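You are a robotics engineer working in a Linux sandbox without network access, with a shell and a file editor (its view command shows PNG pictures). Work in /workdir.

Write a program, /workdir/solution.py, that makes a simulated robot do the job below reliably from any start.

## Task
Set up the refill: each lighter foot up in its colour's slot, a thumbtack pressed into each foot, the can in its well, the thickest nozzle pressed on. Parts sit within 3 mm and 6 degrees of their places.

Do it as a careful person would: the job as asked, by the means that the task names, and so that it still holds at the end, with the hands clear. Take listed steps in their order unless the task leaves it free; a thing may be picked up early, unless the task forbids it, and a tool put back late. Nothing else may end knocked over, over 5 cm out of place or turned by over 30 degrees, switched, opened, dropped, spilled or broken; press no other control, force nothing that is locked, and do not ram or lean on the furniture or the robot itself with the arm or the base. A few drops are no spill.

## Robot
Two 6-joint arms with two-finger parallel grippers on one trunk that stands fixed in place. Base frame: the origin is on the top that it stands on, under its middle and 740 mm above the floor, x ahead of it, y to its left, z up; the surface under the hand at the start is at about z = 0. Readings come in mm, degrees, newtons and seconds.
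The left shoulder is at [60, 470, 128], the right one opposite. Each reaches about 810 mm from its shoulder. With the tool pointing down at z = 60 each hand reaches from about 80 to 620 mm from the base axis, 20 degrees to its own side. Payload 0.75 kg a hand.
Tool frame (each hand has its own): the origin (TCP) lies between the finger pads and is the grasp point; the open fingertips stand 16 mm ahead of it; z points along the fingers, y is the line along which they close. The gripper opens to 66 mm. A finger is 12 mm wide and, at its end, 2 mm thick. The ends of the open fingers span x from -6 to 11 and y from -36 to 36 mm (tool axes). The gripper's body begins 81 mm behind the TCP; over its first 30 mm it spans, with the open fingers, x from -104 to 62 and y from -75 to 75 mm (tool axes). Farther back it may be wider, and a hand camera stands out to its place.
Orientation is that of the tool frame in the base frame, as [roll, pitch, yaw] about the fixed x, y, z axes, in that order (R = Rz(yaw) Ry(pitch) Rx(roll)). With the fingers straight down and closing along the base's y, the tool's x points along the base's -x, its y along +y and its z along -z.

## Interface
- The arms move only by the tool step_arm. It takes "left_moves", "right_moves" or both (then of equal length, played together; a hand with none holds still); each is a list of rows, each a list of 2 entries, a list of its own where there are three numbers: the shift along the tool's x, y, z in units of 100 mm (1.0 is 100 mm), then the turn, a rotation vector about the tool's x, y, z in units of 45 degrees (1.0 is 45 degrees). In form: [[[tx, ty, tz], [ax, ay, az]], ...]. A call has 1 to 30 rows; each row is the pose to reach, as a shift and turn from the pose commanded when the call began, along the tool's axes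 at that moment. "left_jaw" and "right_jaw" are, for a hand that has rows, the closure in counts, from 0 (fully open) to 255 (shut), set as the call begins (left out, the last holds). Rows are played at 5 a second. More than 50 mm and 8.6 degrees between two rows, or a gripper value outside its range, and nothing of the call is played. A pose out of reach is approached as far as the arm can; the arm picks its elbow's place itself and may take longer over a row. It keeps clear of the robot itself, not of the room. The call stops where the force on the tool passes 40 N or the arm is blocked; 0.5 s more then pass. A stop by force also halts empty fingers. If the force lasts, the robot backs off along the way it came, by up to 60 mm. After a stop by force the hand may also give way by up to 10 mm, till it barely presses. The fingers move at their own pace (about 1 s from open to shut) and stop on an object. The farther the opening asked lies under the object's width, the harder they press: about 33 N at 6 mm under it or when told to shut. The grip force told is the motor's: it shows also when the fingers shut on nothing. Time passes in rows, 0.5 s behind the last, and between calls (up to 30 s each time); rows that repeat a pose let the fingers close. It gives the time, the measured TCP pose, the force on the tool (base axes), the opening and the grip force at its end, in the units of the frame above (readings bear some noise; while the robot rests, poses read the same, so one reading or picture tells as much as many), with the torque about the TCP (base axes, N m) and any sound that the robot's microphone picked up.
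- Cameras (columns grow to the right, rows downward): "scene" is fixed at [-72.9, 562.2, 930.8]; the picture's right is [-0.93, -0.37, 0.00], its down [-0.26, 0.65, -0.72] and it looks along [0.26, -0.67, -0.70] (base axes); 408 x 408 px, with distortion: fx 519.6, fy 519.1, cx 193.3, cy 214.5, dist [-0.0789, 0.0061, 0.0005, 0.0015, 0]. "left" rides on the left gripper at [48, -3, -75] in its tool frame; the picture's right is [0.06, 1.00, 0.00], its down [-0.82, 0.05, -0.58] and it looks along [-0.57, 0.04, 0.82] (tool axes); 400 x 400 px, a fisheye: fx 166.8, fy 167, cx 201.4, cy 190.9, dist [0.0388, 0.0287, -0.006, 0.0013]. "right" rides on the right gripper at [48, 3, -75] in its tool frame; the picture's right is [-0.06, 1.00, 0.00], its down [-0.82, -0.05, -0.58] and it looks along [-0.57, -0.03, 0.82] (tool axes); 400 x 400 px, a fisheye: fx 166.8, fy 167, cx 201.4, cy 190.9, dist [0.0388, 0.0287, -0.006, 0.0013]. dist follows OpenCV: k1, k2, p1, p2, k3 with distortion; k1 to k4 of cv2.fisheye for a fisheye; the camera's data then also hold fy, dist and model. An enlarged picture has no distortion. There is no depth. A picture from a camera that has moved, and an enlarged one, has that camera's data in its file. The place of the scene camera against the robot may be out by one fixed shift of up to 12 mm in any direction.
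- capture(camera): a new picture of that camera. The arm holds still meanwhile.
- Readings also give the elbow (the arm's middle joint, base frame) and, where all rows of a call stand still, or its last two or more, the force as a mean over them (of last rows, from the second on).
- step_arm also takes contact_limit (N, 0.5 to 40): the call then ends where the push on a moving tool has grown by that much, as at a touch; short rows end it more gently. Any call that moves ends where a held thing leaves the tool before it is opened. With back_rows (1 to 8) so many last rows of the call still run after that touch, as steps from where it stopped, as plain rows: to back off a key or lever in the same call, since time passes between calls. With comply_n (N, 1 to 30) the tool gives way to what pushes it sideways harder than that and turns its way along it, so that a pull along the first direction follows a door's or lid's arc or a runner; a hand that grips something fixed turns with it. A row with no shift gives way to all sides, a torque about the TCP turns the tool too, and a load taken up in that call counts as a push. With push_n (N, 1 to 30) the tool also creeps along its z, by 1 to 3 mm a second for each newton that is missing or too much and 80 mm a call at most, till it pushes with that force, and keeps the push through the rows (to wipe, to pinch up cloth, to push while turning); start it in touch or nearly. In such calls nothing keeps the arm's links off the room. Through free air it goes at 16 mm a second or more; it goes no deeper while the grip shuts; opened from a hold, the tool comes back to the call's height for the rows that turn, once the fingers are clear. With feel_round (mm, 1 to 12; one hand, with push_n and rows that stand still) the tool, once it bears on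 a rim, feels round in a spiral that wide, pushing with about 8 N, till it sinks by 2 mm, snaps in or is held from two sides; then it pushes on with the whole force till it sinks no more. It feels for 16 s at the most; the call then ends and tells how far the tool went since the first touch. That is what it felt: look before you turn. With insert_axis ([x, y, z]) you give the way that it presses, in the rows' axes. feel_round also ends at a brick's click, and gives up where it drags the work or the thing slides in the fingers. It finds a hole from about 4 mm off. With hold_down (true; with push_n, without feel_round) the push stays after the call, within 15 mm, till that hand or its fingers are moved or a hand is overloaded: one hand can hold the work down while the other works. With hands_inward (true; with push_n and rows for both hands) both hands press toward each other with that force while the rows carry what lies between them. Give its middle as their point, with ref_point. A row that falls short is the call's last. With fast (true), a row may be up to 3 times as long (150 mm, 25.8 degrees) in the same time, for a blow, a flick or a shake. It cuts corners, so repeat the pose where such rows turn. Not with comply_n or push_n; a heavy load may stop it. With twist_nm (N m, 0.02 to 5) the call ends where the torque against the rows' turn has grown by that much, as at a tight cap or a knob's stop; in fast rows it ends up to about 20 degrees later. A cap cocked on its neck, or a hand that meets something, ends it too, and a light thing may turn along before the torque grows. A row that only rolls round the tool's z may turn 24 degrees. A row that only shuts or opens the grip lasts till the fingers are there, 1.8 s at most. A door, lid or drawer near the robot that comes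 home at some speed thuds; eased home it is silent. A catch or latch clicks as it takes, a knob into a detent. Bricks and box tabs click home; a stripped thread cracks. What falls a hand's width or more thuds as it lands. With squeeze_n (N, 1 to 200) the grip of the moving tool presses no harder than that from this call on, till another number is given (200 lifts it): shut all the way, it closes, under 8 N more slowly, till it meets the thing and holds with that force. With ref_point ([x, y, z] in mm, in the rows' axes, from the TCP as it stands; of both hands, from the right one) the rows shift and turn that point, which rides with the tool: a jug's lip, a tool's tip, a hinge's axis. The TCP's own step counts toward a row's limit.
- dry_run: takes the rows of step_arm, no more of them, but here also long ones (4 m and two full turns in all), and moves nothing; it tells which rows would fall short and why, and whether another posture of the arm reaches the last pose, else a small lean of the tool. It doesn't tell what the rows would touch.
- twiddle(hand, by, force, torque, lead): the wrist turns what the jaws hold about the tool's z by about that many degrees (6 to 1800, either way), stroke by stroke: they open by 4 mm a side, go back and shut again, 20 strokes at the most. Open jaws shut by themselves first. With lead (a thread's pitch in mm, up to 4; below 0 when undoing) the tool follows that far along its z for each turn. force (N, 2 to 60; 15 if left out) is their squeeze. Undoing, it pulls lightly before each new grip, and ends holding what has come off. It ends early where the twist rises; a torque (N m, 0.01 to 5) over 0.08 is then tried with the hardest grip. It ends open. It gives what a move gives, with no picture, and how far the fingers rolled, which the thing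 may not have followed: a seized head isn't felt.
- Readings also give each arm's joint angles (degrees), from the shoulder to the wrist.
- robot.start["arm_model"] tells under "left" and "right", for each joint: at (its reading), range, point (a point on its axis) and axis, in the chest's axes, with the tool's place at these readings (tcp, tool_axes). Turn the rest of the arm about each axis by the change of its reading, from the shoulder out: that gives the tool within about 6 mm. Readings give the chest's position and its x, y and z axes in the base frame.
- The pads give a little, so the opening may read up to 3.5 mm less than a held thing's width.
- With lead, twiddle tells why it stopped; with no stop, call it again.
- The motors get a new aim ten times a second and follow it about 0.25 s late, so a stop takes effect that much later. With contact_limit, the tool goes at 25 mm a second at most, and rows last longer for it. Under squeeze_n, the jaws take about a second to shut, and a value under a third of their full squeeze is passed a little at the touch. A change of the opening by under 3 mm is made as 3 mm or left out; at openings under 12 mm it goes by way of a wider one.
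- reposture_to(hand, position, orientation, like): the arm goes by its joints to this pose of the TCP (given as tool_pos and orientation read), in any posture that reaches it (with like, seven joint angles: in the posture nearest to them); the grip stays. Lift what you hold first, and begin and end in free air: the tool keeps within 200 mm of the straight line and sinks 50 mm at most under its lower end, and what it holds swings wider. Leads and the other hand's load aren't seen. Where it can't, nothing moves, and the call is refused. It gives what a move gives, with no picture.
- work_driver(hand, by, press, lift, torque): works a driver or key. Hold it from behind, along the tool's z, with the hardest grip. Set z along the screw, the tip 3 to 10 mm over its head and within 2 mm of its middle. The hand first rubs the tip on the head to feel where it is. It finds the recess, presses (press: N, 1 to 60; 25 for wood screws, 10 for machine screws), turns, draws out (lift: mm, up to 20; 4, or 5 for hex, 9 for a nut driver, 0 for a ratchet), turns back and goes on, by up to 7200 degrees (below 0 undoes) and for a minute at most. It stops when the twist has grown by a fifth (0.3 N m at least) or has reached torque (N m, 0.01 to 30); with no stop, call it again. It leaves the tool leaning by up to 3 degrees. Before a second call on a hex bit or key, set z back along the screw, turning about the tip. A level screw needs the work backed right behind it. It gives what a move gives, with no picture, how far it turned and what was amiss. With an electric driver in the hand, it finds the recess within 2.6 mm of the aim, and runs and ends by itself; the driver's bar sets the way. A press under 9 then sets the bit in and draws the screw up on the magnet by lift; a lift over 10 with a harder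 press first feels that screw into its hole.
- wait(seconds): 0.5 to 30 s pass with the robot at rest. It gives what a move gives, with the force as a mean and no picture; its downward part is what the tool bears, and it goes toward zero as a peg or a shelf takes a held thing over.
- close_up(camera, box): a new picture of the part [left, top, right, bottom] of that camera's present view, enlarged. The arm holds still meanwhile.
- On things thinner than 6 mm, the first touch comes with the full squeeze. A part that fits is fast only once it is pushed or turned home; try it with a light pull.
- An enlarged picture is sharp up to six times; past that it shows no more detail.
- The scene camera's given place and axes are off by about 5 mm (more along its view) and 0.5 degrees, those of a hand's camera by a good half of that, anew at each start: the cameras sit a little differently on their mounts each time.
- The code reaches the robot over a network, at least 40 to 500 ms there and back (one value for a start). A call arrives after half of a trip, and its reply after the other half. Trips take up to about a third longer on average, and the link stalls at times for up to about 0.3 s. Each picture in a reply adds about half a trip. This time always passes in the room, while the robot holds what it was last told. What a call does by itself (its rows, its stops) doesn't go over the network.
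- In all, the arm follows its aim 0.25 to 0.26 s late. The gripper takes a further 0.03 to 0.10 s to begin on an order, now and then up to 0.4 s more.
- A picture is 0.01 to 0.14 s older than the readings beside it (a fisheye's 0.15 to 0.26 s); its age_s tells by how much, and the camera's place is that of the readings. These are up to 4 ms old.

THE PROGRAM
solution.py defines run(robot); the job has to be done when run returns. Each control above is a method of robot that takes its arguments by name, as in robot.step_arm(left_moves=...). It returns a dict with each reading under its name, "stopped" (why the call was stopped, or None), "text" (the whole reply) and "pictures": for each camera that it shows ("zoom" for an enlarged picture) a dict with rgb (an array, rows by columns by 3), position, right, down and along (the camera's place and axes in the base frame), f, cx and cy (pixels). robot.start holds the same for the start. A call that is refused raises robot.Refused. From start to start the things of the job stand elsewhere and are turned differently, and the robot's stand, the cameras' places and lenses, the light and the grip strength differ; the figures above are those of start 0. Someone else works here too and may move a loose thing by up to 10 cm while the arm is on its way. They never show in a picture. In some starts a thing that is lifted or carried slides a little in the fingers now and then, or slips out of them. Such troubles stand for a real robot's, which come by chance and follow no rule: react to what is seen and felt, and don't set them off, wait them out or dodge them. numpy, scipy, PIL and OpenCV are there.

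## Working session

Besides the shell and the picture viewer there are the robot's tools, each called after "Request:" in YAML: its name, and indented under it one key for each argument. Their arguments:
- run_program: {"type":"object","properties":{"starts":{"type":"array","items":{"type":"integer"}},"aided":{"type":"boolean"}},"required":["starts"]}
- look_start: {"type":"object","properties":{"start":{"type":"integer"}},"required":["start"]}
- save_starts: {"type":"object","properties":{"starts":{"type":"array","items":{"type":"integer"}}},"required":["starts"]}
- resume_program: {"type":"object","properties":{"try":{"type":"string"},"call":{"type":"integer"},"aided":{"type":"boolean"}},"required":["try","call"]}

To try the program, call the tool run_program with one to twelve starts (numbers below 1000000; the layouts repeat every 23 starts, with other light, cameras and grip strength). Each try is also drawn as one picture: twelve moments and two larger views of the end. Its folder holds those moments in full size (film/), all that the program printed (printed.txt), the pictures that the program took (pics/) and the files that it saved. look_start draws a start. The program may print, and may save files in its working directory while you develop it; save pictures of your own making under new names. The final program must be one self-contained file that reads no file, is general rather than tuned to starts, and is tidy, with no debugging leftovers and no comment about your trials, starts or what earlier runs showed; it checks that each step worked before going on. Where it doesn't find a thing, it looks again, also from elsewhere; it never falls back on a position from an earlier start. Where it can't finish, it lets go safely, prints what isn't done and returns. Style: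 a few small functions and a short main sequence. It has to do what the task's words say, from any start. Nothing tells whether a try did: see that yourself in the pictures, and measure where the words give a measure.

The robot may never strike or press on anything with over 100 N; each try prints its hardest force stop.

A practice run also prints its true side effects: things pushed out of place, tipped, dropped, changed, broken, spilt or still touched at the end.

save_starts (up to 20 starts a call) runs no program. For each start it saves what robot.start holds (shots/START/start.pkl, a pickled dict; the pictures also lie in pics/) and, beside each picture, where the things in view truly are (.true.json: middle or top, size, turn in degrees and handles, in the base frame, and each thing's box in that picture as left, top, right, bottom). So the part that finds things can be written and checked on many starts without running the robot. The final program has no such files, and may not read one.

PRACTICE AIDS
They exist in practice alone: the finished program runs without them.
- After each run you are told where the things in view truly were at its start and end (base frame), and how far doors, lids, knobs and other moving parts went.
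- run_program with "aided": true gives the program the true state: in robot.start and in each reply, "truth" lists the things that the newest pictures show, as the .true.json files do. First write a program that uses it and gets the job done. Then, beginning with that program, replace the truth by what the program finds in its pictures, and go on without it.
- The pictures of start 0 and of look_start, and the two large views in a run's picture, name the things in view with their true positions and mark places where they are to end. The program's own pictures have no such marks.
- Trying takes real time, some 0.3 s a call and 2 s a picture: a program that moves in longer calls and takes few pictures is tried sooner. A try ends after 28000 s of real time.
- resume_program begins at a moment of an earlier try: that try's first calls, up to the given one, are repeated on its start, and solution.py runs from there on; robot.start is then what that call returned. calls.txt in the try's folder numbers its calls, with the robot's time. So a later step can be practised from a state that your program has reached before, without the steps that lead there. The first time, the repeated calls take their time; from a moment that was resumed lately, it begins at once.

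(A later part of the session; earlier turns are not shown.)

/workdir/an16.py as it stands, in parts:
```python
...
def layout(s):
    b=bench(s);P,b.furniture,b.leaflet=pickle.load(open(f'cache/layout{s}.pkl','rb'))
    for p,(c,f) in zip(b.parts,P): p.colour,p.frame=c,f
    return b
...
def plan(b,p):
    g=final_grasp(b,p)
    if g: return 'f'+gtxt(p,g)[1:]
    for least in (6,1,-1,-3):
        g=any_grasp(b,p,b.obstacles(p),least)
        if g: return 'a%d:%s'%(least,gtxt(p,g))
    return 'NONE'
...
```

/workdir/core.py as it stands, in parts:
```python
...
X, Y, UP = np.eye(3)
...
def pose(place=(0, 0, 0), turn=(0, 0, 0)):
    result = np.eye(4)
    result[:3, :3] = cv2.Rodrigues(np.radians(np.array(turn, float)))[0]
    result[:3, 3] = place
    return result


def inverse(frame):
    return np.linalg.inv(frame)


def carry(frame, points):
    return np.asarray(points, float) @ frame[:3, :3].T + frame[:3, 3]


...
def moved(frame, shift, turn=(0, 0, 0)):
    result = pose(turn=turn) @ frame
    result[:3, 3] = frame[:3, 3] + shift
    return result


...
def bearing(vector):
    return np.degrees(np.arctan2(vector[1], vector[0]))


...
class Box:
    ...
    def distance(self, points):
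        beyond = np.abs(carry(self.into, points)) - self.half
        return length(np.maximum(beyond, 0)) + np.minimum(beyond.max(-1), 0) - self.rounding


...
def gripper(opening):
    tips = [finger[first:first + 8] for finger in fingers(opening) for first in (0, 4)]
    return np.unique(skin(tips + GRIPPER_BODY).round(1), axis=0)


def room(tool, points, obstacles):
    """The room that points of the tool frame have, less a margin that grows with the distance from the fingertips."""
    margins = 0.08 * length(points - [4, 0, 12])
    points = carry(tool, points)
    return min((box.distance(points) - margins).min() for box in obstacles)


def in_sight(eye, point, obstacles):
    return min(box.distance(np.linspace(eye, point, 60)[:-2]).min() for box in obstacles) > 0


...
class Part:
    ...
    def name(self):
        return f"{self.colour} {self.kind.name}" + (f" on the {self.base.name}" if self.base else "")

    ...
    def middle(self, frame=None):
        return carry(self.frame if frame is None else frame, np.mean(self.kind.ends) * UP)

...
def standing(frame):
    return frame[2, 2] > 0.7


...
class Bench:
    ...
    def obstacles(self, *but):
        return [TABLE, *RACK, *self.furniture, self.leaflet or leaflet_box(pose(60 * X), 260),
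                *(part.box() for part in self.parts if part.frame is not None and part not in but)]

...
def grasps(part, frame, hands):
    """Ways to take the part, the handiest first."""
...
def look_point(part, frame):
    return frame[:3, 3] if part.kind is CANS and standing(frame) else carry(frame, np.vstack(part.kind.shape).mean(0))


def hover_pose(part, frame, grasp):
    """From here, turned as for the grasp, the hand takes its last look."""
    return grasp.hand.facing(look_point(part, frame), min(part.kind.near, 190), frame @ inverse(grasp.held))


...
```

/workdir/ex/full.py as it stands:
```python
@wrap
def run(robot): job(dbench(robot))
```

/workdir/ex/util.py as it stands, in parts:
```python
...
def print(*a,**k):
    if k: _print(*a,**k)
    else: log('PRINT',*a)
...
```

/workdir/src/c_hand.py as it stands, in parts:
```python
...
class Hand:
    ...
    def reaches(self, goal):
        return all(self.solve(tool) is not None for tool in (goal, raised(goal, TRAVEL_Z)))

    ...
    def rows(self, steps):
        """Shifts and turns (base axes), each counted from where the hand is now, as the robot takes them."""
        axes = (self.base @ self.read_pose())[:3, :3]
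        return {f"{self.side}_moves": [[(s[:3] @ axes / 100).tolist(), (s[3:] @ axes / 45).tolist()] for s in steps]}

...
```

```bash
cd /workdir && cat > an17.py <<'E'
from an16 import *
np.set_printoptions(precision=0)
def diag(b,p,n=2):
    obs=b.obstacles(p);rows=[]
    for g in grasps(p,p.frame,(b.right,b.left)):
        T=p.frame@inverse(g.held);H=hover_pose(p,p.frame,g);pts=gripper(g.opening)
        r=min(room(s,pts,obs) for s in (T,moved(T,20*UP),moved(T,45*UP)));
        if r<-12: continue
        k=int(np.argmin([min(room(s,pts,[o]) for s in (T,moved(T,20*UP),moved(T,45*UP))) for o in obs]))
        if not g.hand.reaches(T): continue
        rows.append((r,'%s lean%.0f head%.0f %s open%.0f r%.1f(o%d) hov%.0f%s%s'%(g.hand.side[0],np.degrees(np.arccos(np.clip(-T[2,2],-1,1))),bearing(T[:3,2]-1e-3*T[:3,0]),'r0' if T[2,0]<0 else 'r180',g.opening,r,k,room(H,pts,obs),'' if g.hand.reaches(H) else ' noreach','' if in_sight(carry(H,g.hand.mount[:3,3]),look_point(p,p.frame),obs) else ' nosight')))
    rows.sort(key=lambda x:-x[0]);return [x[1] for x in rows[:n]]
if __name__=='__main__':
  for s,i in [tuple(map(int,a.split(':'))) for a in sys.argv[1:]]:
    b=layout(s);p=b.parts[i]
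    if p is not b.can: b.can.frame=pose((-400,400,127.3))
    print(s,p.name[:12],p.middle().astype(int),'up' if standing(p.frame) else 'down%.0f'%bearing(-p.frame[:3,2]),'leaflet x at y: %.0f'%next(x for x in range(40,300) if b.leaflet.distance(np.array([x,p.middle()[1],2.]))<0 or x==299),plan(b,p))
    for t in diag(b,p): print('     ',t)
E
python an17.py 0:5 3:4 6:6 6:3 9:4 9:5 9:7 11:1 13:2 13:7 15:7 17:3 19:4 19:5
```

```text
0 green thumbt [63 23  4] down1 leaflet x at y: 101 a-3:R10
      r lean10 head-179 r0 open24 r-1.0(o20) hov27
      r lean10 head-179 r0 open16 r-1.0(o20) hov28
3 green thumbt [ 86 109   4] down84 leaflet x at y: 161 a1:R20
      r lean20 head84 r180 open16 r4.1(o0) hov34
      r lean20 head84 r0 open16 r4.1(o0) hov47
6 blue can [-267  130   69] up leaflet x at y: 145 NONE
6 green thumbt [100  50   4] down-20 leaflet x at y: 145 a1:R10
      r lean20 head-20 r180 open16 r4.1(o0) hov23
      r lean20 head-20 r0 open16 r4.1(o0) hov47
9 green thumbt [-70 -44   4] down-40 leaflet x at y: 140 a-1:R0
      r lean0 head-40 r180 open16 r0.1(o2) hov30
      r lean0 head-40 r0 open16 r0.1(o2) hov30
9 green thumbt [-41  72   4] down-87 leaflet x at y: 136 NONE
      r lean20 head3 r180 open29 r-3.3(o1) hov20
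      r lean30 head3 r0 open29 r-3.5(o1) hov27
9 black nozzle [  4 117   4] down168 leaflet x at y: 134 NONE
      l lean40 head-102 r0 open20 r-9.2(o1) hov30
      l lean30 head-102 r180 open20 r-9.5(o1) hov36
11 yellow light [-230 -170    6] down99 leaflet x at y: 168 NONE
      r lean40 head-81 r180 open32 r-4.2(o8) hov29
      r lean30 head-81 r180 open32 r-4.7(o8) hov64
13 red lighter [  31 -248    6] down89 leaflet x at y: 72 a-1:R40
      r lean40 head89 r180 open40 r-0.0(o20) hov58
      r lean40 head89 r180 open32 r-0.0(o20) hov61
13 black nozzle [47 67  2] down-26 leaflet x at y: 88 NONE
15 black nozzle [79 51  2] down-127 leaflet x at y: 128 a1:R10
      r lean10 head53 r0 open15 r4.1(o0) hov34
      r lean0 head143 r0 open20 r2.7(o1) hov31
17 green thumbt [-83  17   4] down-131 leaflet x at y: 83 a-3:R10
      r lean0 head49 r180 open16 r-2.2(o2) hov31
      r lean0 head49 r0 open16 r-2.2(o2) hov31
19 green thumbt [   2 -132    6] down-61 leaflet x at y: 151 a-3:R30
      r lean40 head119 r180 open16 r-1.3(o1) hov34
      r lean40 head119 r0 open16 r-1.7(o1) hov34
19 green thumbt [95 20  4] down94 leaflet x at y: 143 a1:R0
      r lean0 head94 r0 open16 r4.0(o0) hov29
      r lean0 head94 r180 open16 r4.0(o0) hov29
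```

```bash
cd /workdir && ls && wc -l src/*.py ex/util.py ex/full.py && cat src/a_base.py src/b_view.py
```

```text
__pycache__
an1.py
an10.py
an11.py
an12.py
an13.py
an14.py
an15.py
an16.py
an17.py
an2.py
an3.py
an4.py
an5.py
an6.py
an7.py
an8.py
an9.py
build.sh
cache
cal0.py
cal1.py
core.py
d1.py
dev.py
e1.py
ed.py
ex
g1.py
g2.py
lg.sh
mont.py
off.py
pics
plot.py
runs
sh.py
shots
solution.py
src
start0
tmp
   64 src/a_base.py
  141 src/b_view.py
  217 src/c_hand.py
   91 src/d_rack.py
  112 src/e_shape.py
  104 src/f_room.py
  139 src/g_find.py
  138 src/h_bench.py
  197 src/i_grasp.py
  123 src/j_seat.py
   77 src/k_main.py
  158 ex/util.py
    2 ex/full.py
 1563 total
import itertools
from typing import NamedTuple

import cv2
import numpy as np
from scipy.ndimage import binary_fill_holes, gaussian_filter1d, map_coordinates
from scipy.optimize import least_squares
from scipy.spatial.transform import Rotation

X, Y, UP = np.eye(3)


class Trouble(Exception):
    """A step did not work."""


class Lost(Trouble):
    """A part can't be found."""


# ---------------------------------------------------------------- poses (4 x 4; mm, degrees)

def pose(place=(0, 0, 0), turn=(0, 0, 0)):
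    result = np.eye(4)
    result[:3, :3] = cv2.Rodrigues(np.radians(np.array(turn, float)))[0]
    result[:3, 3] = place
    return result


def inverse(frame):
    return np.linalg.inv(frame)


def carry(frame, points):
    return np.asarray(points, float) @ frame[:3, :3].T + frame[:3, 3]


def gap(start, goal):
    """Shift and turn (base axes) that lead from one pose to another."""
    turn = Rotation.from_matrix(goal[:3, :3] @ start[:3, :3].T).as_rotvec(degrees=True)
    return np.r_[goal[:3, 3] - start[:3, 3], turn]


def moved(frame, shift, turn=(0, 0, 0)):
    result = pose(turn=turn) @ frame
    result[:3, 3] = frame[:3, 3] + shift
    return result


def raised(frame, floor):
    return moved(frame, max(0, floor - frame[2, 3]) * UP)


def tool_pose(place, heading=0, lean=0, roll=0):
    """Fingers down, then leaning toward the heading; at roll 0 the camera is on the low side."""
    return pose(place, heading * UP) @ pose(turn=(180 - lean) * Y) @ pose(turn=roll * UP)


def bearing(vector):
    return np.degrees(np.arctan2(vector[1], vector[0]))


def length(vector):
    return np.linalg.norm(vector, axis=-1)


# ---------------------------------------------------------------- pictures

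class View:
    """An enlarged picture and the pose of its camera."""

    def __init__(self, picture, camera):
        self.rgb, self.camera, self.covers = picture["rgb"], camera, []  # covers: convex things to be disregarded
        self.lens = np.array([[picture["f"], 0, picture["cx"]], [0, picture["f"], picture["cy"]], [0, 0, 1]])

    def pixels(self, points, camera=None):
        seen = carry(inverse(self.camera if camera is None else camera), points) @ self.lens.T
        return seen[..., :2] / np.maximum(seen[..., 2:], 1)

    def rays(self, pixels):
        ways = np.insert(np.asarray(pixels, float), 2, 1, -1) @ inverse(self.lens).T @ self.camera[:3, :3].T
        return ways / length(ways)[..., None]

    def on_level(self, pixels, z):
        ways, eye = self.rays(pixels), self.camera[:3, 3]
        return eye + ways * (z - eye[2]) / np.minimum(ways[..., 2:], -1e-3)

    def holds(self, points, margin=2):
        return (np.abs(self.pixels(points) - len(self.rgb) / 2) < len(self.rgb) / 2 - margin).all(-1)

    def painted(self, pieces, grow=0):
        image = np.zeros(self.rgb.shape[:2], np.uint8)
        for piece in pieces:
            cv2.fillConvexPoly(image, cv2.convexHull((self.pixels(piece).clip(-3e4, 3e4) * 16).astype(np.int32)), 1, shift=4)
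        return cv2.dilate(image, np.ones((2 * grow + 1,) * 2)) > 0

    def hidden(self):
        return self.painted(self.covers, 3)

    def shown(self, frame, pairs, hidden=False):
        """Those pairs of points of the frame that are in the picture and not hidden."""
        pairs = pairs[self.holds(carry(frame, pairs[:, 0]), 4)]
        column, row = self.pixels(carry(frame, pairs[:, 0])).round().astype(int).T
        return pairs[~(self.hidden() | hidden)[row, column]]

    def sample(self, pixels):
        return np.stack([map_coordinates(plane, [pixels[..., 1], pixels[..., 0]], float, order=1, mode="nearest")
                         for plane in self.rgb.transpose(2, 0, 1)], -1)


def nearest_edges(view, pixels, normals, reach):
    """The strongest step of colour within reach of each pixel, along its normal."""
    steps = np.arange(-reach - 2, reach + 2.1, 0.5)
    colours = view.sample(pixels[:, None] + normals[:, None] * steps[:, None])
    slope = length(gaussian_filter1d(colours, 1.5, axis=1, order=1))
    best = np.argmax((slope * np.exp(-0.5 * (steps / reach) ** 2))[:, 4:-4], 1) + 4
    before, peak, after = (slope[np.arange(len(best)), best + k] for k in (-1, 0, 1))
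    offset = steps[best] + 0.25 * np.clip((before - after) / (before - 2 * peak + after - 1e-9), -1, 1)
    return pixels + normals * offset[:, None], peak > 2


def softened(misses, slack):
    """Misses as they count in a fit: those far beyond the slack count for little."""
    return slack * np.sign(misses) * np.sqrt(np.log1p((misses / slack) ** 2))


def fit_pose(views, frame, spread, match, reaches):
    """Moves the frame, by about the spread at most, onto what the views show. match(view, frame, reach) gives points
    and a function that tells how far their pixels are off. Of two cameras, the first may shift along its line of sight
    and the second up or down, till they agree. Gives the pose, its covariance and the share of points on their mark."""
    gives = [views[0].camera[:3, 2], UP] if len(views) == 2 else [np.zeros(3)]
    values, spread = np.zeros(8), np.maximum([*spread, 0, 0], 1e-3)

    def placed(v, index):
        return moved(frame, v[:3] - v[6 + index] * gives[index], v[3:6])
    for reach in reaches:
        spread[6:] = 2 if reach < reaches[0] else 1e-3
        matches = [match(view, placed(values, index), reach) for index, view in enumerate(views)]

        def misses(v):
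            return np.concatenate([off(views[index].pixels(carry(placed(v, index), points))) for index, (points, off) in enumerate(matches)])
        fit = least_squares(lambda step: np.r_[softened(misses(values + step * spread), reach / 6), values / spread + step],
                            0 * values, ftol=1e-4, max_nfev=15)
        values = values + fit.x * spread
    hits, doubt = np.abs(misses(values)) < 0.7, inverse(fit.jac.T @ fit.jac) * np.outer(spread, spread)
    for view, give, shift in zip(views, gives, values[6:]):
        view.camera = moved(view.camera, shift * give)
    return moved(frame, values[:3], values[3:6]), doubt[:6, :6], hits.sum() / max(len(hits), 1)


def normals_of(ends):
    normals = (ends[..., 1, :] - ends[..., 0, :])[..., ::-1] * [1, -1]
    return normals / length(normals)[..., None]


def fit_edges(views, frame, spread, outlines, reaches):
    """Moves outlines(view, frame), pairs of points close together on a thing's edges, onto the pictures' edges."""
    def match(view, at, reach):
        pairs = outlines(view, at)
        ends = view.pixels(carry(at, pairs))
        normals = normals_of(ends)
        edges, clear = nearest_edges(view, ends[:, 0], normals, reach)
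        clear &= view.holds(carry(at, pairs[:, 0]), reach + 2)
        return pairs[:, 0], lambda pixels: np.where(clear, ((pixels - edges) * normals).sum(1), 1)
    return fit_pose(views, frame, spread, match, reaches)


def edge_strength(view, pairs):
    """The mean step of colour across the pairs of points."""
    ends = view.pixels(pairs)
    across = normals_of(ends) * max(1.5, 0.5 / view.scale)
    steps = length(view.sample(ends[..., 0, :] + across) - view.sample(ends[..., 0, :] - across))
    return np.minimum(steps, 40).sum(-1) / max(steps.shape[-1], 1)


def polygon_edges(corners, step, closed=True):
    corners = np.array(corners, float)
    pairs = []
    for start, end in zip(corners, np.roll(corners, -1, 0)[:None if closed else -1]):
        count = max(2, int(length(end - start) / step))
        shares = (np.arange(count)[:, None, None] + [[0.5], [0.51]]) / count
        pairs.append(start + shares * (end - start))
    return np.concatenate(pairs)


def rectangle(x, y, z, dx, dy):
    return [(x + a * dx / 2, y + b * dy / 2, z) for a, b in ((-1, -1), (1, -1), (1, 1), (-1, 1))]


# Hue range (degrees) and least saturation, once the table is made grey.
HUES = {"red": (335, 375, 0.5), "yellow": (38, 62, 0.5), "purple": (245, 305, 0.3),
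        "blue": (185, 230, 0.3), "green": (80, 175, 0.25), "wood": (12, 39, 0.3)}


def coloured(view, name):
    hue, saturation, value = cv2.split(cv2.cvtColor((view.rgb / view.grey).astype(np.float32), cv2.COLOR_RGB2HSV))
    low, high, least = HUES[name]
    return ((hue - low) % 360 < high - low) & (saturation > least) & (value > 0.03)


def blobs(view, mask, z, least, most):
    """Outlines, laid on the level z, of the mask's whole patches with an area (mm²) in the range."""
    contours = cv2.findContours(mask.astype(np.uint8), cv2.RETR_EXTERNAL, cv2.CHAIN_APPROX_NONE)[0]
    outlines = [view.on_level(c[:, 0], z) for c in contours if len(c) > 8 and 0 < c.min() and c.max() < len(mask) - 1]
    return [o for o in outlines if least < cv2.contourArea(o[:, :2].astype(np.float32)) < most]
```

```bash
cd /workdir && cat src/c_hand.py src/d_rack.py
```

```text
# ---------------------------------------------------------------- arms

JOINTS = [0, 1, 3, 4, 5, 6]
CAMERA_PLACE = {"left": (47.5, -2.9, -75.1), "right": (47.55, 2.85, -75.2)}
# What the readings don't tell: joint zeros, sag under gravity, the camera's seat.
FAULT_SPREAD = np.array([0.5, 1, 1, 3, 3, 3] + [1e-3, 1, 1, 1, 1, 1e-3] + [2.5] * 3 + [0.3] * 3)
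PLAY = np.array([0.75, 1.8, 1.05, 1.5, 1.5, 1.8])  # enough to take up each joint's friction
TRAVEL_Z = 190
SIGHT = np.array([-0.2, 0, 0.9797])  # clear of the fingers and near the middle of the lens


def camera_pose(picture):
    result = pose(picture["position"])
    result[:3, :3] = Rotation.from_matrix(np.c_[picture["right"], picture["down"], picture["along"]]).as_matrix()
    return result


class Hand:
    """One arm with its gripper and camera. Its poses are true ones: readings put right by self.faults."""

    def __init__(self, robot, side):
        self.robot, self.side, self.reply, self.sounds = robot, side, robot.start, []
        model = robot.start["arm_model"][side]
        self.zero, self.limits, axes, points = (np.array(model[k])[JOINTS] for k in ("at", "range", "axis", "point"))
        self.axes = axes / length(axes)[:, None]
        self.home = self.read_pose()
        self.points = points + self.home[:3, 3] - model["tcp"]
        self.base, self.grey, self.resting = np.eye(4), None, True
        self.part = self.grasp = self.held = None  # the part that it holds, how it took it, its pose in the tool frame
        self.fisheye = robot.start["pictures"][side]
        self.mount = inverse(self.home) @ camera_pose(self.fisheye)
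        self.picture_shift = self.home[:3, :3] @ (self.mount[:3, 3] - CAMERA_PLACE[side])
        self.mount[:3, 3] = CAMERA_PLACE[side]
        self.faults = np.zeros(len(FAULT_SPREAD))

    def call(self, control, **arguments):
        try:
            self.reply = getattr(self.robot, control)(**arguments)
        except self.robot.Refused as refusal:
            raise Trouble(f"the {self.side} arm refused: {refusal}") from refusal
        self.sounds += [self.reply["heard"]] if self.reply.get("heard") else []
        return self.reply

    def read(self, name):
        return np.array(self.reply[f"{self.side}_{name}"])

    def read_pose(self):
        return pose(self.read("tool_pos"), Rotation.from_euler("xyz", self.read("orientation"), True).as_rotvec(True))

    def joints(self):
        return self.read("joint angles")[JOINTS]

    def chain(self, joints):
        """The tool's pose, and its shift and turn for a degree of each joint."""
        frame, axes, points = np.eye(4), [], []
        for axis, point, angle in zip(self.axes, self.points, joints - self.zero):
            axes.append(frame[:3, :3] @ axis)
            points.append(carry(frame, point))
            frame = frame @ pose(point, axis * angle) @ pose(-point)
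        tool = frame @ self.home
        return tool, np.c_[np.radians(np.cross(axes, tool[:3, 3] - points)), axes].T

    def correction(self, joints, faults=None):
        """Takes a pose as it is read to the true one, both in the robot's base frame."""
        faults = self.faults if faults is None else faults
        tool, rates = self.chain(joints)
        weight = -(rates[2] + np.cross(rates[3:].T, -100 * np.radians(tool[:3, 2]))[:, 2]) / np.radians(300)
        return self.chain(joints + faults[:6] + faults[6:12] * weight)[0] @ inverse(tool)

    def seat(self, faults=None):
        """The camera's true pose in the tool frame."""
        faults = self.faults if faults is None else faults
        return moved(self.mount, faults[12:15], faults[15:])

    def where(self):
        return self.base @ self.correction(self.joints()) @ self.read_pose()

    def solve(self, goal, spare=8):
        """Joint angles that bring the tool to the goal with degrees to spare, wrist and elbow bent; else None."""
        goal = inverse(self.base) @ goal
        wrist = carry(goal, [0, 0, -200]) - self.points[1]
        joints = np.array([bearing(wrist) * self.axes[0, 2], 0, 90, 0, 80, 0])
        for _ in range(40):
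            tool, rates = self.chain(joints)
            miss = gap(tool, goal)
            if length(miss) < 0.05:
                break
            step = np.linalg.solve(rates.T @ rates + 1e-3 * np.eye(6), rates.T @ miss)
            joints += step * min(1, 25 / np.abs(step).max())
        else:
            return None
        if joints[4] < 0:
            joints[3:] = joints[3] + 180, -joints[4], joints[5] + 180
        joints = (joints + 180) % 360 - 180
        lowest = np.maximum(self.limits[:, 0], [-180, -180, 36, -180, 14, -180])
        return joints if np.all((lowest + spare < joints) & (joints < self.limits[:, 1] - spare)) else None

    def reaches(self, goal):
        return all(self.solve(tool) is not None for tool in (goal, raised(goal, TRAVEL_Z)))

    def admits(self, goal):
        """Whether the robot finds that the arm keeps clear of its body at the goal."""
        return "no clear posture" not in self.robot.dry_run(**self.rows([gap(self.where(), goal)]))["text"]

    def rows(self, steps):
        """Shifts and turns (base axes), each counted from where the hand is now, as the robot takes them."""
        axes = (self.base @ self.read_pose())[:3, :3]
        return {f"{self.side}_moves": [[(s[:3] @ axes / 100).tolist(), (s[3:] @ axes / 45).tolist()] for s in steps]}

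    def play(self, steps, **options):
        return self.call("step_arm", **self.rows(steps), **options)["stopped"]

    def follow(self, path):
        for first in range(0, len(path), 24):
            here = self.where() if first == 0 else path[first - 1]
            if self.play([gap(here, p) for p in path[first:first + 24]]):
                raise Trouble(f"the {self.side} arm was stopped: {self.reply['stopped']}")

    def move(self, goal, pace=1.0):
        """Goes straight to the goal."""
        here = self.where()
        way = gap(here, goal)
        self.follow([moved(here, s * way[:3], s * way[3:]) for s in eased(way, pace)])

    def route(self, goal, floor):
        """Poses that lead to the goal by the joints, with the tool raised to the floor."""
        start, end = self.joints(), self.solve(goal, 1)
        if end is None:
            raise Trouble(f"the {self.side} arm can't reach {goal[:3, 3].round()}")
        coarse = [self.base @ self.chain(q)[0] for q in np.linspace(start, end, 9)]
        way = sum(np.abs(gap(a, b)) for a, b in zip(coarse, coarse[1:]))
        ends = gap(coarse[0], self.where()), gap(coarse[-1], goal)
        path = []
        for share in eased(way, 1.0):
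            rest = (1 - share) * ends[0] + share * ends[1]
            path.append(raised(moved(self.base @ self.chain(start + share * (end - start))[0], rest[:3], rest[3:]), floor))
        return path

    def close_in(self, goal, tolerance, tip=(0, 0, 0), tries=6):
        """Comes down to the goal again and again, every joint moving one way so that its friction is the same
        each time, till the tip (tool frame) is within the tolerance of its place."""
        way = gap(self.where(), goal)
        if length(way[:3]) > 10 or length(way[3:]) > 3:
            self.move(moved(goal, 6 * UP), 0.6)
        rates = self.chain(self.joints())[1]
        back = -rates @ (np.copysign(PLAY, np.linalg.solve(rates, np.r_[-UP, 0, 0, 0]))) + np.r_[4 * UP, 0, 0, 0]
        for attempt in range(tries):
            way = gap(self.where(), goal) * (1 if attempt < 2 else 0.6)
            self.play([(way + back) * share for share in (0.3, 0.7, 1)]
                      + [way + back * share ** 2 for share in np.linspace(1, 0, 17)])
            miss = carry(goal, tip) - carry(self.where(), tip)
            if length(miss * [1, 1, 0.5]) < tolerance:
                break

    def push(self, goal, force):
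        """Goes down to the goal and beyond, till it meets the force or something snaps home. Gives the way left."""
        rest = np.clip(self.read("contact_force")[2], 0, 5)
        for _ in range(40):
            way = gap(self.where(), goal)
            step = np.r_[way[:2] / 2 * (length(way[:2]) > 0.7), np.clip(way[2] / 4, -5, -1.5), 0, 0, 0]
            stopped = self.play([step / 2, step]) or self.reply.get("heard")
            if stopped or self.read("contact_force")[2] - rest > force or gap(self.where(), goal)[2] > 4:
                break
        return -gap(self.where(), goal)[2]

    def ease_off(self):
        """Takes back what it still presses down with."""
        for _ in range(12):
            if self.read("contact_force")[2] < 7:
                break
            self.play([np.r_[self.read("contact_force")[2] / 8 * UP, 0, 0, 0]] * 2)

    def feel_in(self, goal, force):
        """Feels round for the way in, pushing down with the force. Gives the way left to the goal."""
        self.play([np.zeros(6)] * 5, push_n=force, feel_round=3, insert_axis=(-self.read_pose()[2, :3]).tolist())
        return -gap(self.where(), goal)[2]

    def wait(self, seconds):
        self.call("wait", seconds=seconds)

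    def jaws(self, opening):
        if abs(opening - self.read("width")) > 1:
            self.play([np.zeros(6)] * 3, **{f"{self.side}_jaw": int(np.clip(255 * (1 - opening / 66), 0, 255))})

    def grip(self):
        """Shuts the fingers gently, then with their whole force."""
        for squeeze, rows in ((6, 8), (200, 3)):
            self.play([np.zeros(6)] * rows, squeeze_n=squeeze, **{f"{self.side}_jaw": 255})

    def facing(self, point, distance, tool):
        """The pose, turned like the tool, whose camera has the point at that distance."""
        return moved(tool, point - tool[:3, 3]) @ pose(-distance * SIGHT - self.mount[:3, 3])

    def look(self, point, radius):
        """An enlarged picture of what lies within the radius of the point."""
        eye, lens = carry(inverse(self.where() @ self.seat()), point), self.fisheye
        angle = np.arctan2(length(eye[:2]), eye[2])
        reach = lens["f"] * angle * np.polyval(np.r_[lens["dist"][::-1], 1], angle ** 2)
        offset = min(reach, 140) * eye[:2] / length(eye[:2])
        widest = (np.sqrt(2 * 180 ** 2 - np.ptp(np.abs(offset)) ** 2) - np.abs(offset).sum()) / 2
        half = np.clip(lens["f"] * np.arctan2(radius, length(eye)), 25, widest)
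        middle = offset + [lens["cx"], lens["cy"]]
        picture = self.robot.close_up(camera=self.side, box=np.r_[middle - half, middle + half].tolist())["pictures"]["zoom"]
        read = moved(camera_pose(picture), -self.picture_shift) @ inverse(self.mount)
        view = View(picture, self.base @ self.correction(self.joints()) @ read @ self.seat())
        view.joints, view.read, view.scale = self.joints(), read, length(eye) / picture["f"]
        view.grey = table_grey(view) if self.grey is None else self.grey
        view.covers = [carry(self.where(), finger) for finger in fingers(self.read("width"))]
        return view


def eased(way, pace):
    """Shares of a way, row by row, that start and end gently."""
    rows = int(2 + max(length(way[:3]) / 24, length(way[3:]) / 4.5) / pace)
    return (1 - np.cos(np.pi * np.arange(1, rows + 1) / rows)) / 2


# ---------------------------------------------------------------- the rack, and calibration on it
# From here on the origin lies on the table under the rack's middle, x away from the robot, y to the left.

RACK_TOP, RACK_FLOOR = 36, 6
PATCH_X, SLOT_X, SLOT_YS, WELL = -22, 6, (-10, 40, 90), (0, -75)
COLOURS = ("red", "yellow", "purple")
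PATCH_EDGES = np.concatenate([polygon_edges(rectangle(PATCH_X, y, RACK_TOP + 0.5, 18, 28), 3) for y in SLOT_YS])
RACK_EDGES = np.concatenate([PATCH_EDGES, polygon_edges(rectangle(-0.1, 0, RACK_TOP, 71.7, 229.5), 5),
                             polygon_edges(rectangle(-110.1, 0, 14, 29.8, 249.6), 8)])


def table_grey(view):
    pixels = view.rgb.reshape(-1, 3).astype(float)
    dull = (np.ptp(pixels, axis=1) < 0.35 * pixels.max(1)) & (pixels.max(1) > 60)
    return np.median(pixels[dull], 0)


def patch_rows(view):
    """Poses of the rack that would explain three coloured patches in a row."""
    spots = [[o.mean(0) for o in blobs(view, coloured(view, c), RACK_TOP, 280, 750)] for c in COLOURS]
    for row in itertools.product(*spots):
        left, middle, right = sorted(row, key=lambda spot: -spot[1])
        if abs(length(left - right) - 100) < 14 and length(left + right - 2 * middle) < 10:
            yield pose(middle, (bearing(left - right) - 90) * UP) @ pose((-PATCH_X, -SLOT_YS[1], -RACK_TOP))


def sight_rack(view, guesses):
    """The rack's pose as this view has it, with a weight for its six values; None if it isn't seen well."""
    best, best_share = None, 0.6
    for rack in guesses:
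        for edges, tilt, reaches in ((PATCH_EDGES, 0.7, (8, 6, 4)), (RACK_EDGES, 4, (8, 6, 4, 3, 2))):
            rack, doubt, share = fit_edges([view], rack, [20, 20, 20, tilt, tilt, 4], lambda *_: edges, reaches)
        if share > best_share:
            doubt += np.diag([0.25, 0.25, 0.25, 0.05, 0.05, 0.05]) ** 2
            best, best_share = (rack, inverse(np.linalg.cholesky(doubt))), share
    return best


def calibrate(hand, sightings):
    """Finds the arm's faults and its base's pose that agree best with its sightings of the rack."""
    spread = np.r_[FAULT_SPREAD, 50, 50, 0.5, 1]

    def base(v):
        return pose(v[-4:-1], v[-1] * UP)

    def misses(v):
        faults = v[:-4]
        return [weight @ gap(np.eye(4), base(v) @ hand.correction(view.joints, faults) @ view.read @ hand.seat(faults) @ seen)
                for view, seen, weight in sightings]
    usual = np.r_[0 * hand.faults, hand.base[:2, 3], 0, 0]
    now = np.r_[hand.faults, hand.base[:3, 3], bearing(hand.base[:, 0])]
    values = least_squares(lambda v: np.r_[np.ravel(misses(v)), (v - usual) / spread], now,
                           x_scale=spread, loss="soft_l1", f_scale=2, ftol=1e-4).x
    hand.faults, hand.base = values[:-4], base(values)


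def slot_colours(views):
    """The colours of the patches beside the slots."""
    shown = {(colour, y): sum(np.sum(coloured(view, colour) & view.painted([rectangle(PATCH_X, y, RACK_TOP, 14, 24)])) for view in views)
             for colour in COLOURS for y in SLOT_YS}
    return max(itertools.permutations(COLOURS), key=lambda order: sum(shown[pair] for pair in zip(order, SLOT_YS)))


# Heading, lean, roll and distance of the looks at the rack.
RACK_LOOKS = {
    "right": [(0, -10, 0, 290), (0, 0, 60, 290), (0, 0, 100, 280), (45, 20, 130, 290), (60, 40, 60, 300),
              (60, 20, 0, 270), (90, 25, -40, 280), (45, 20, -120, 280), (0, 0, -50, 280), (-30, 25, -30, 280),
              (-60, 20, 30, 280), (0, 15, 0, 260), (0, 38, 0, 300)],
    "left": [(-80, 35, 0, 310), (-80, 40, 60, 320), (-50, 35, 0, 310), (-40, 45, 40, 350), (-80, 35, -60, 310),
             (-90, 45, 0, 340), (-80, 50, -130, 330), (-110, 45, 0, 360)]}


def learn_arm(hand):
    """Looks at the rack from many sides and calibrates the arm on it."""
    middle, sightings = np.array([-30, 0, 30]), []
    for heading, lean, roll, distance in RACK_LOOKS[hand.side]:
        goal = hand.facing(middle, distance, tool_pose(middle, heading, lean, roll))
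        if not hand.reaches(goal):
            continue
        hand.follow(hand.route(goal, TRAVEL_Z))
        hand.wait(1)
        view = hand.look(middle, 130 if sightings else 220)
        found = sight_rack(view, [np.eye(4), *patch_rows(view)])
        if found:
            sightings.append((view, inverse(view.camera) @ found[0], found[1]))
            calibrate(hand, sightings)
    if len(sightings) < 4:
        raise Trouble(f"the {hand.side} hand doesn't see the rack")
    hand.grey = np.median([view.grey for view, _, _ in sightings], 0)
```

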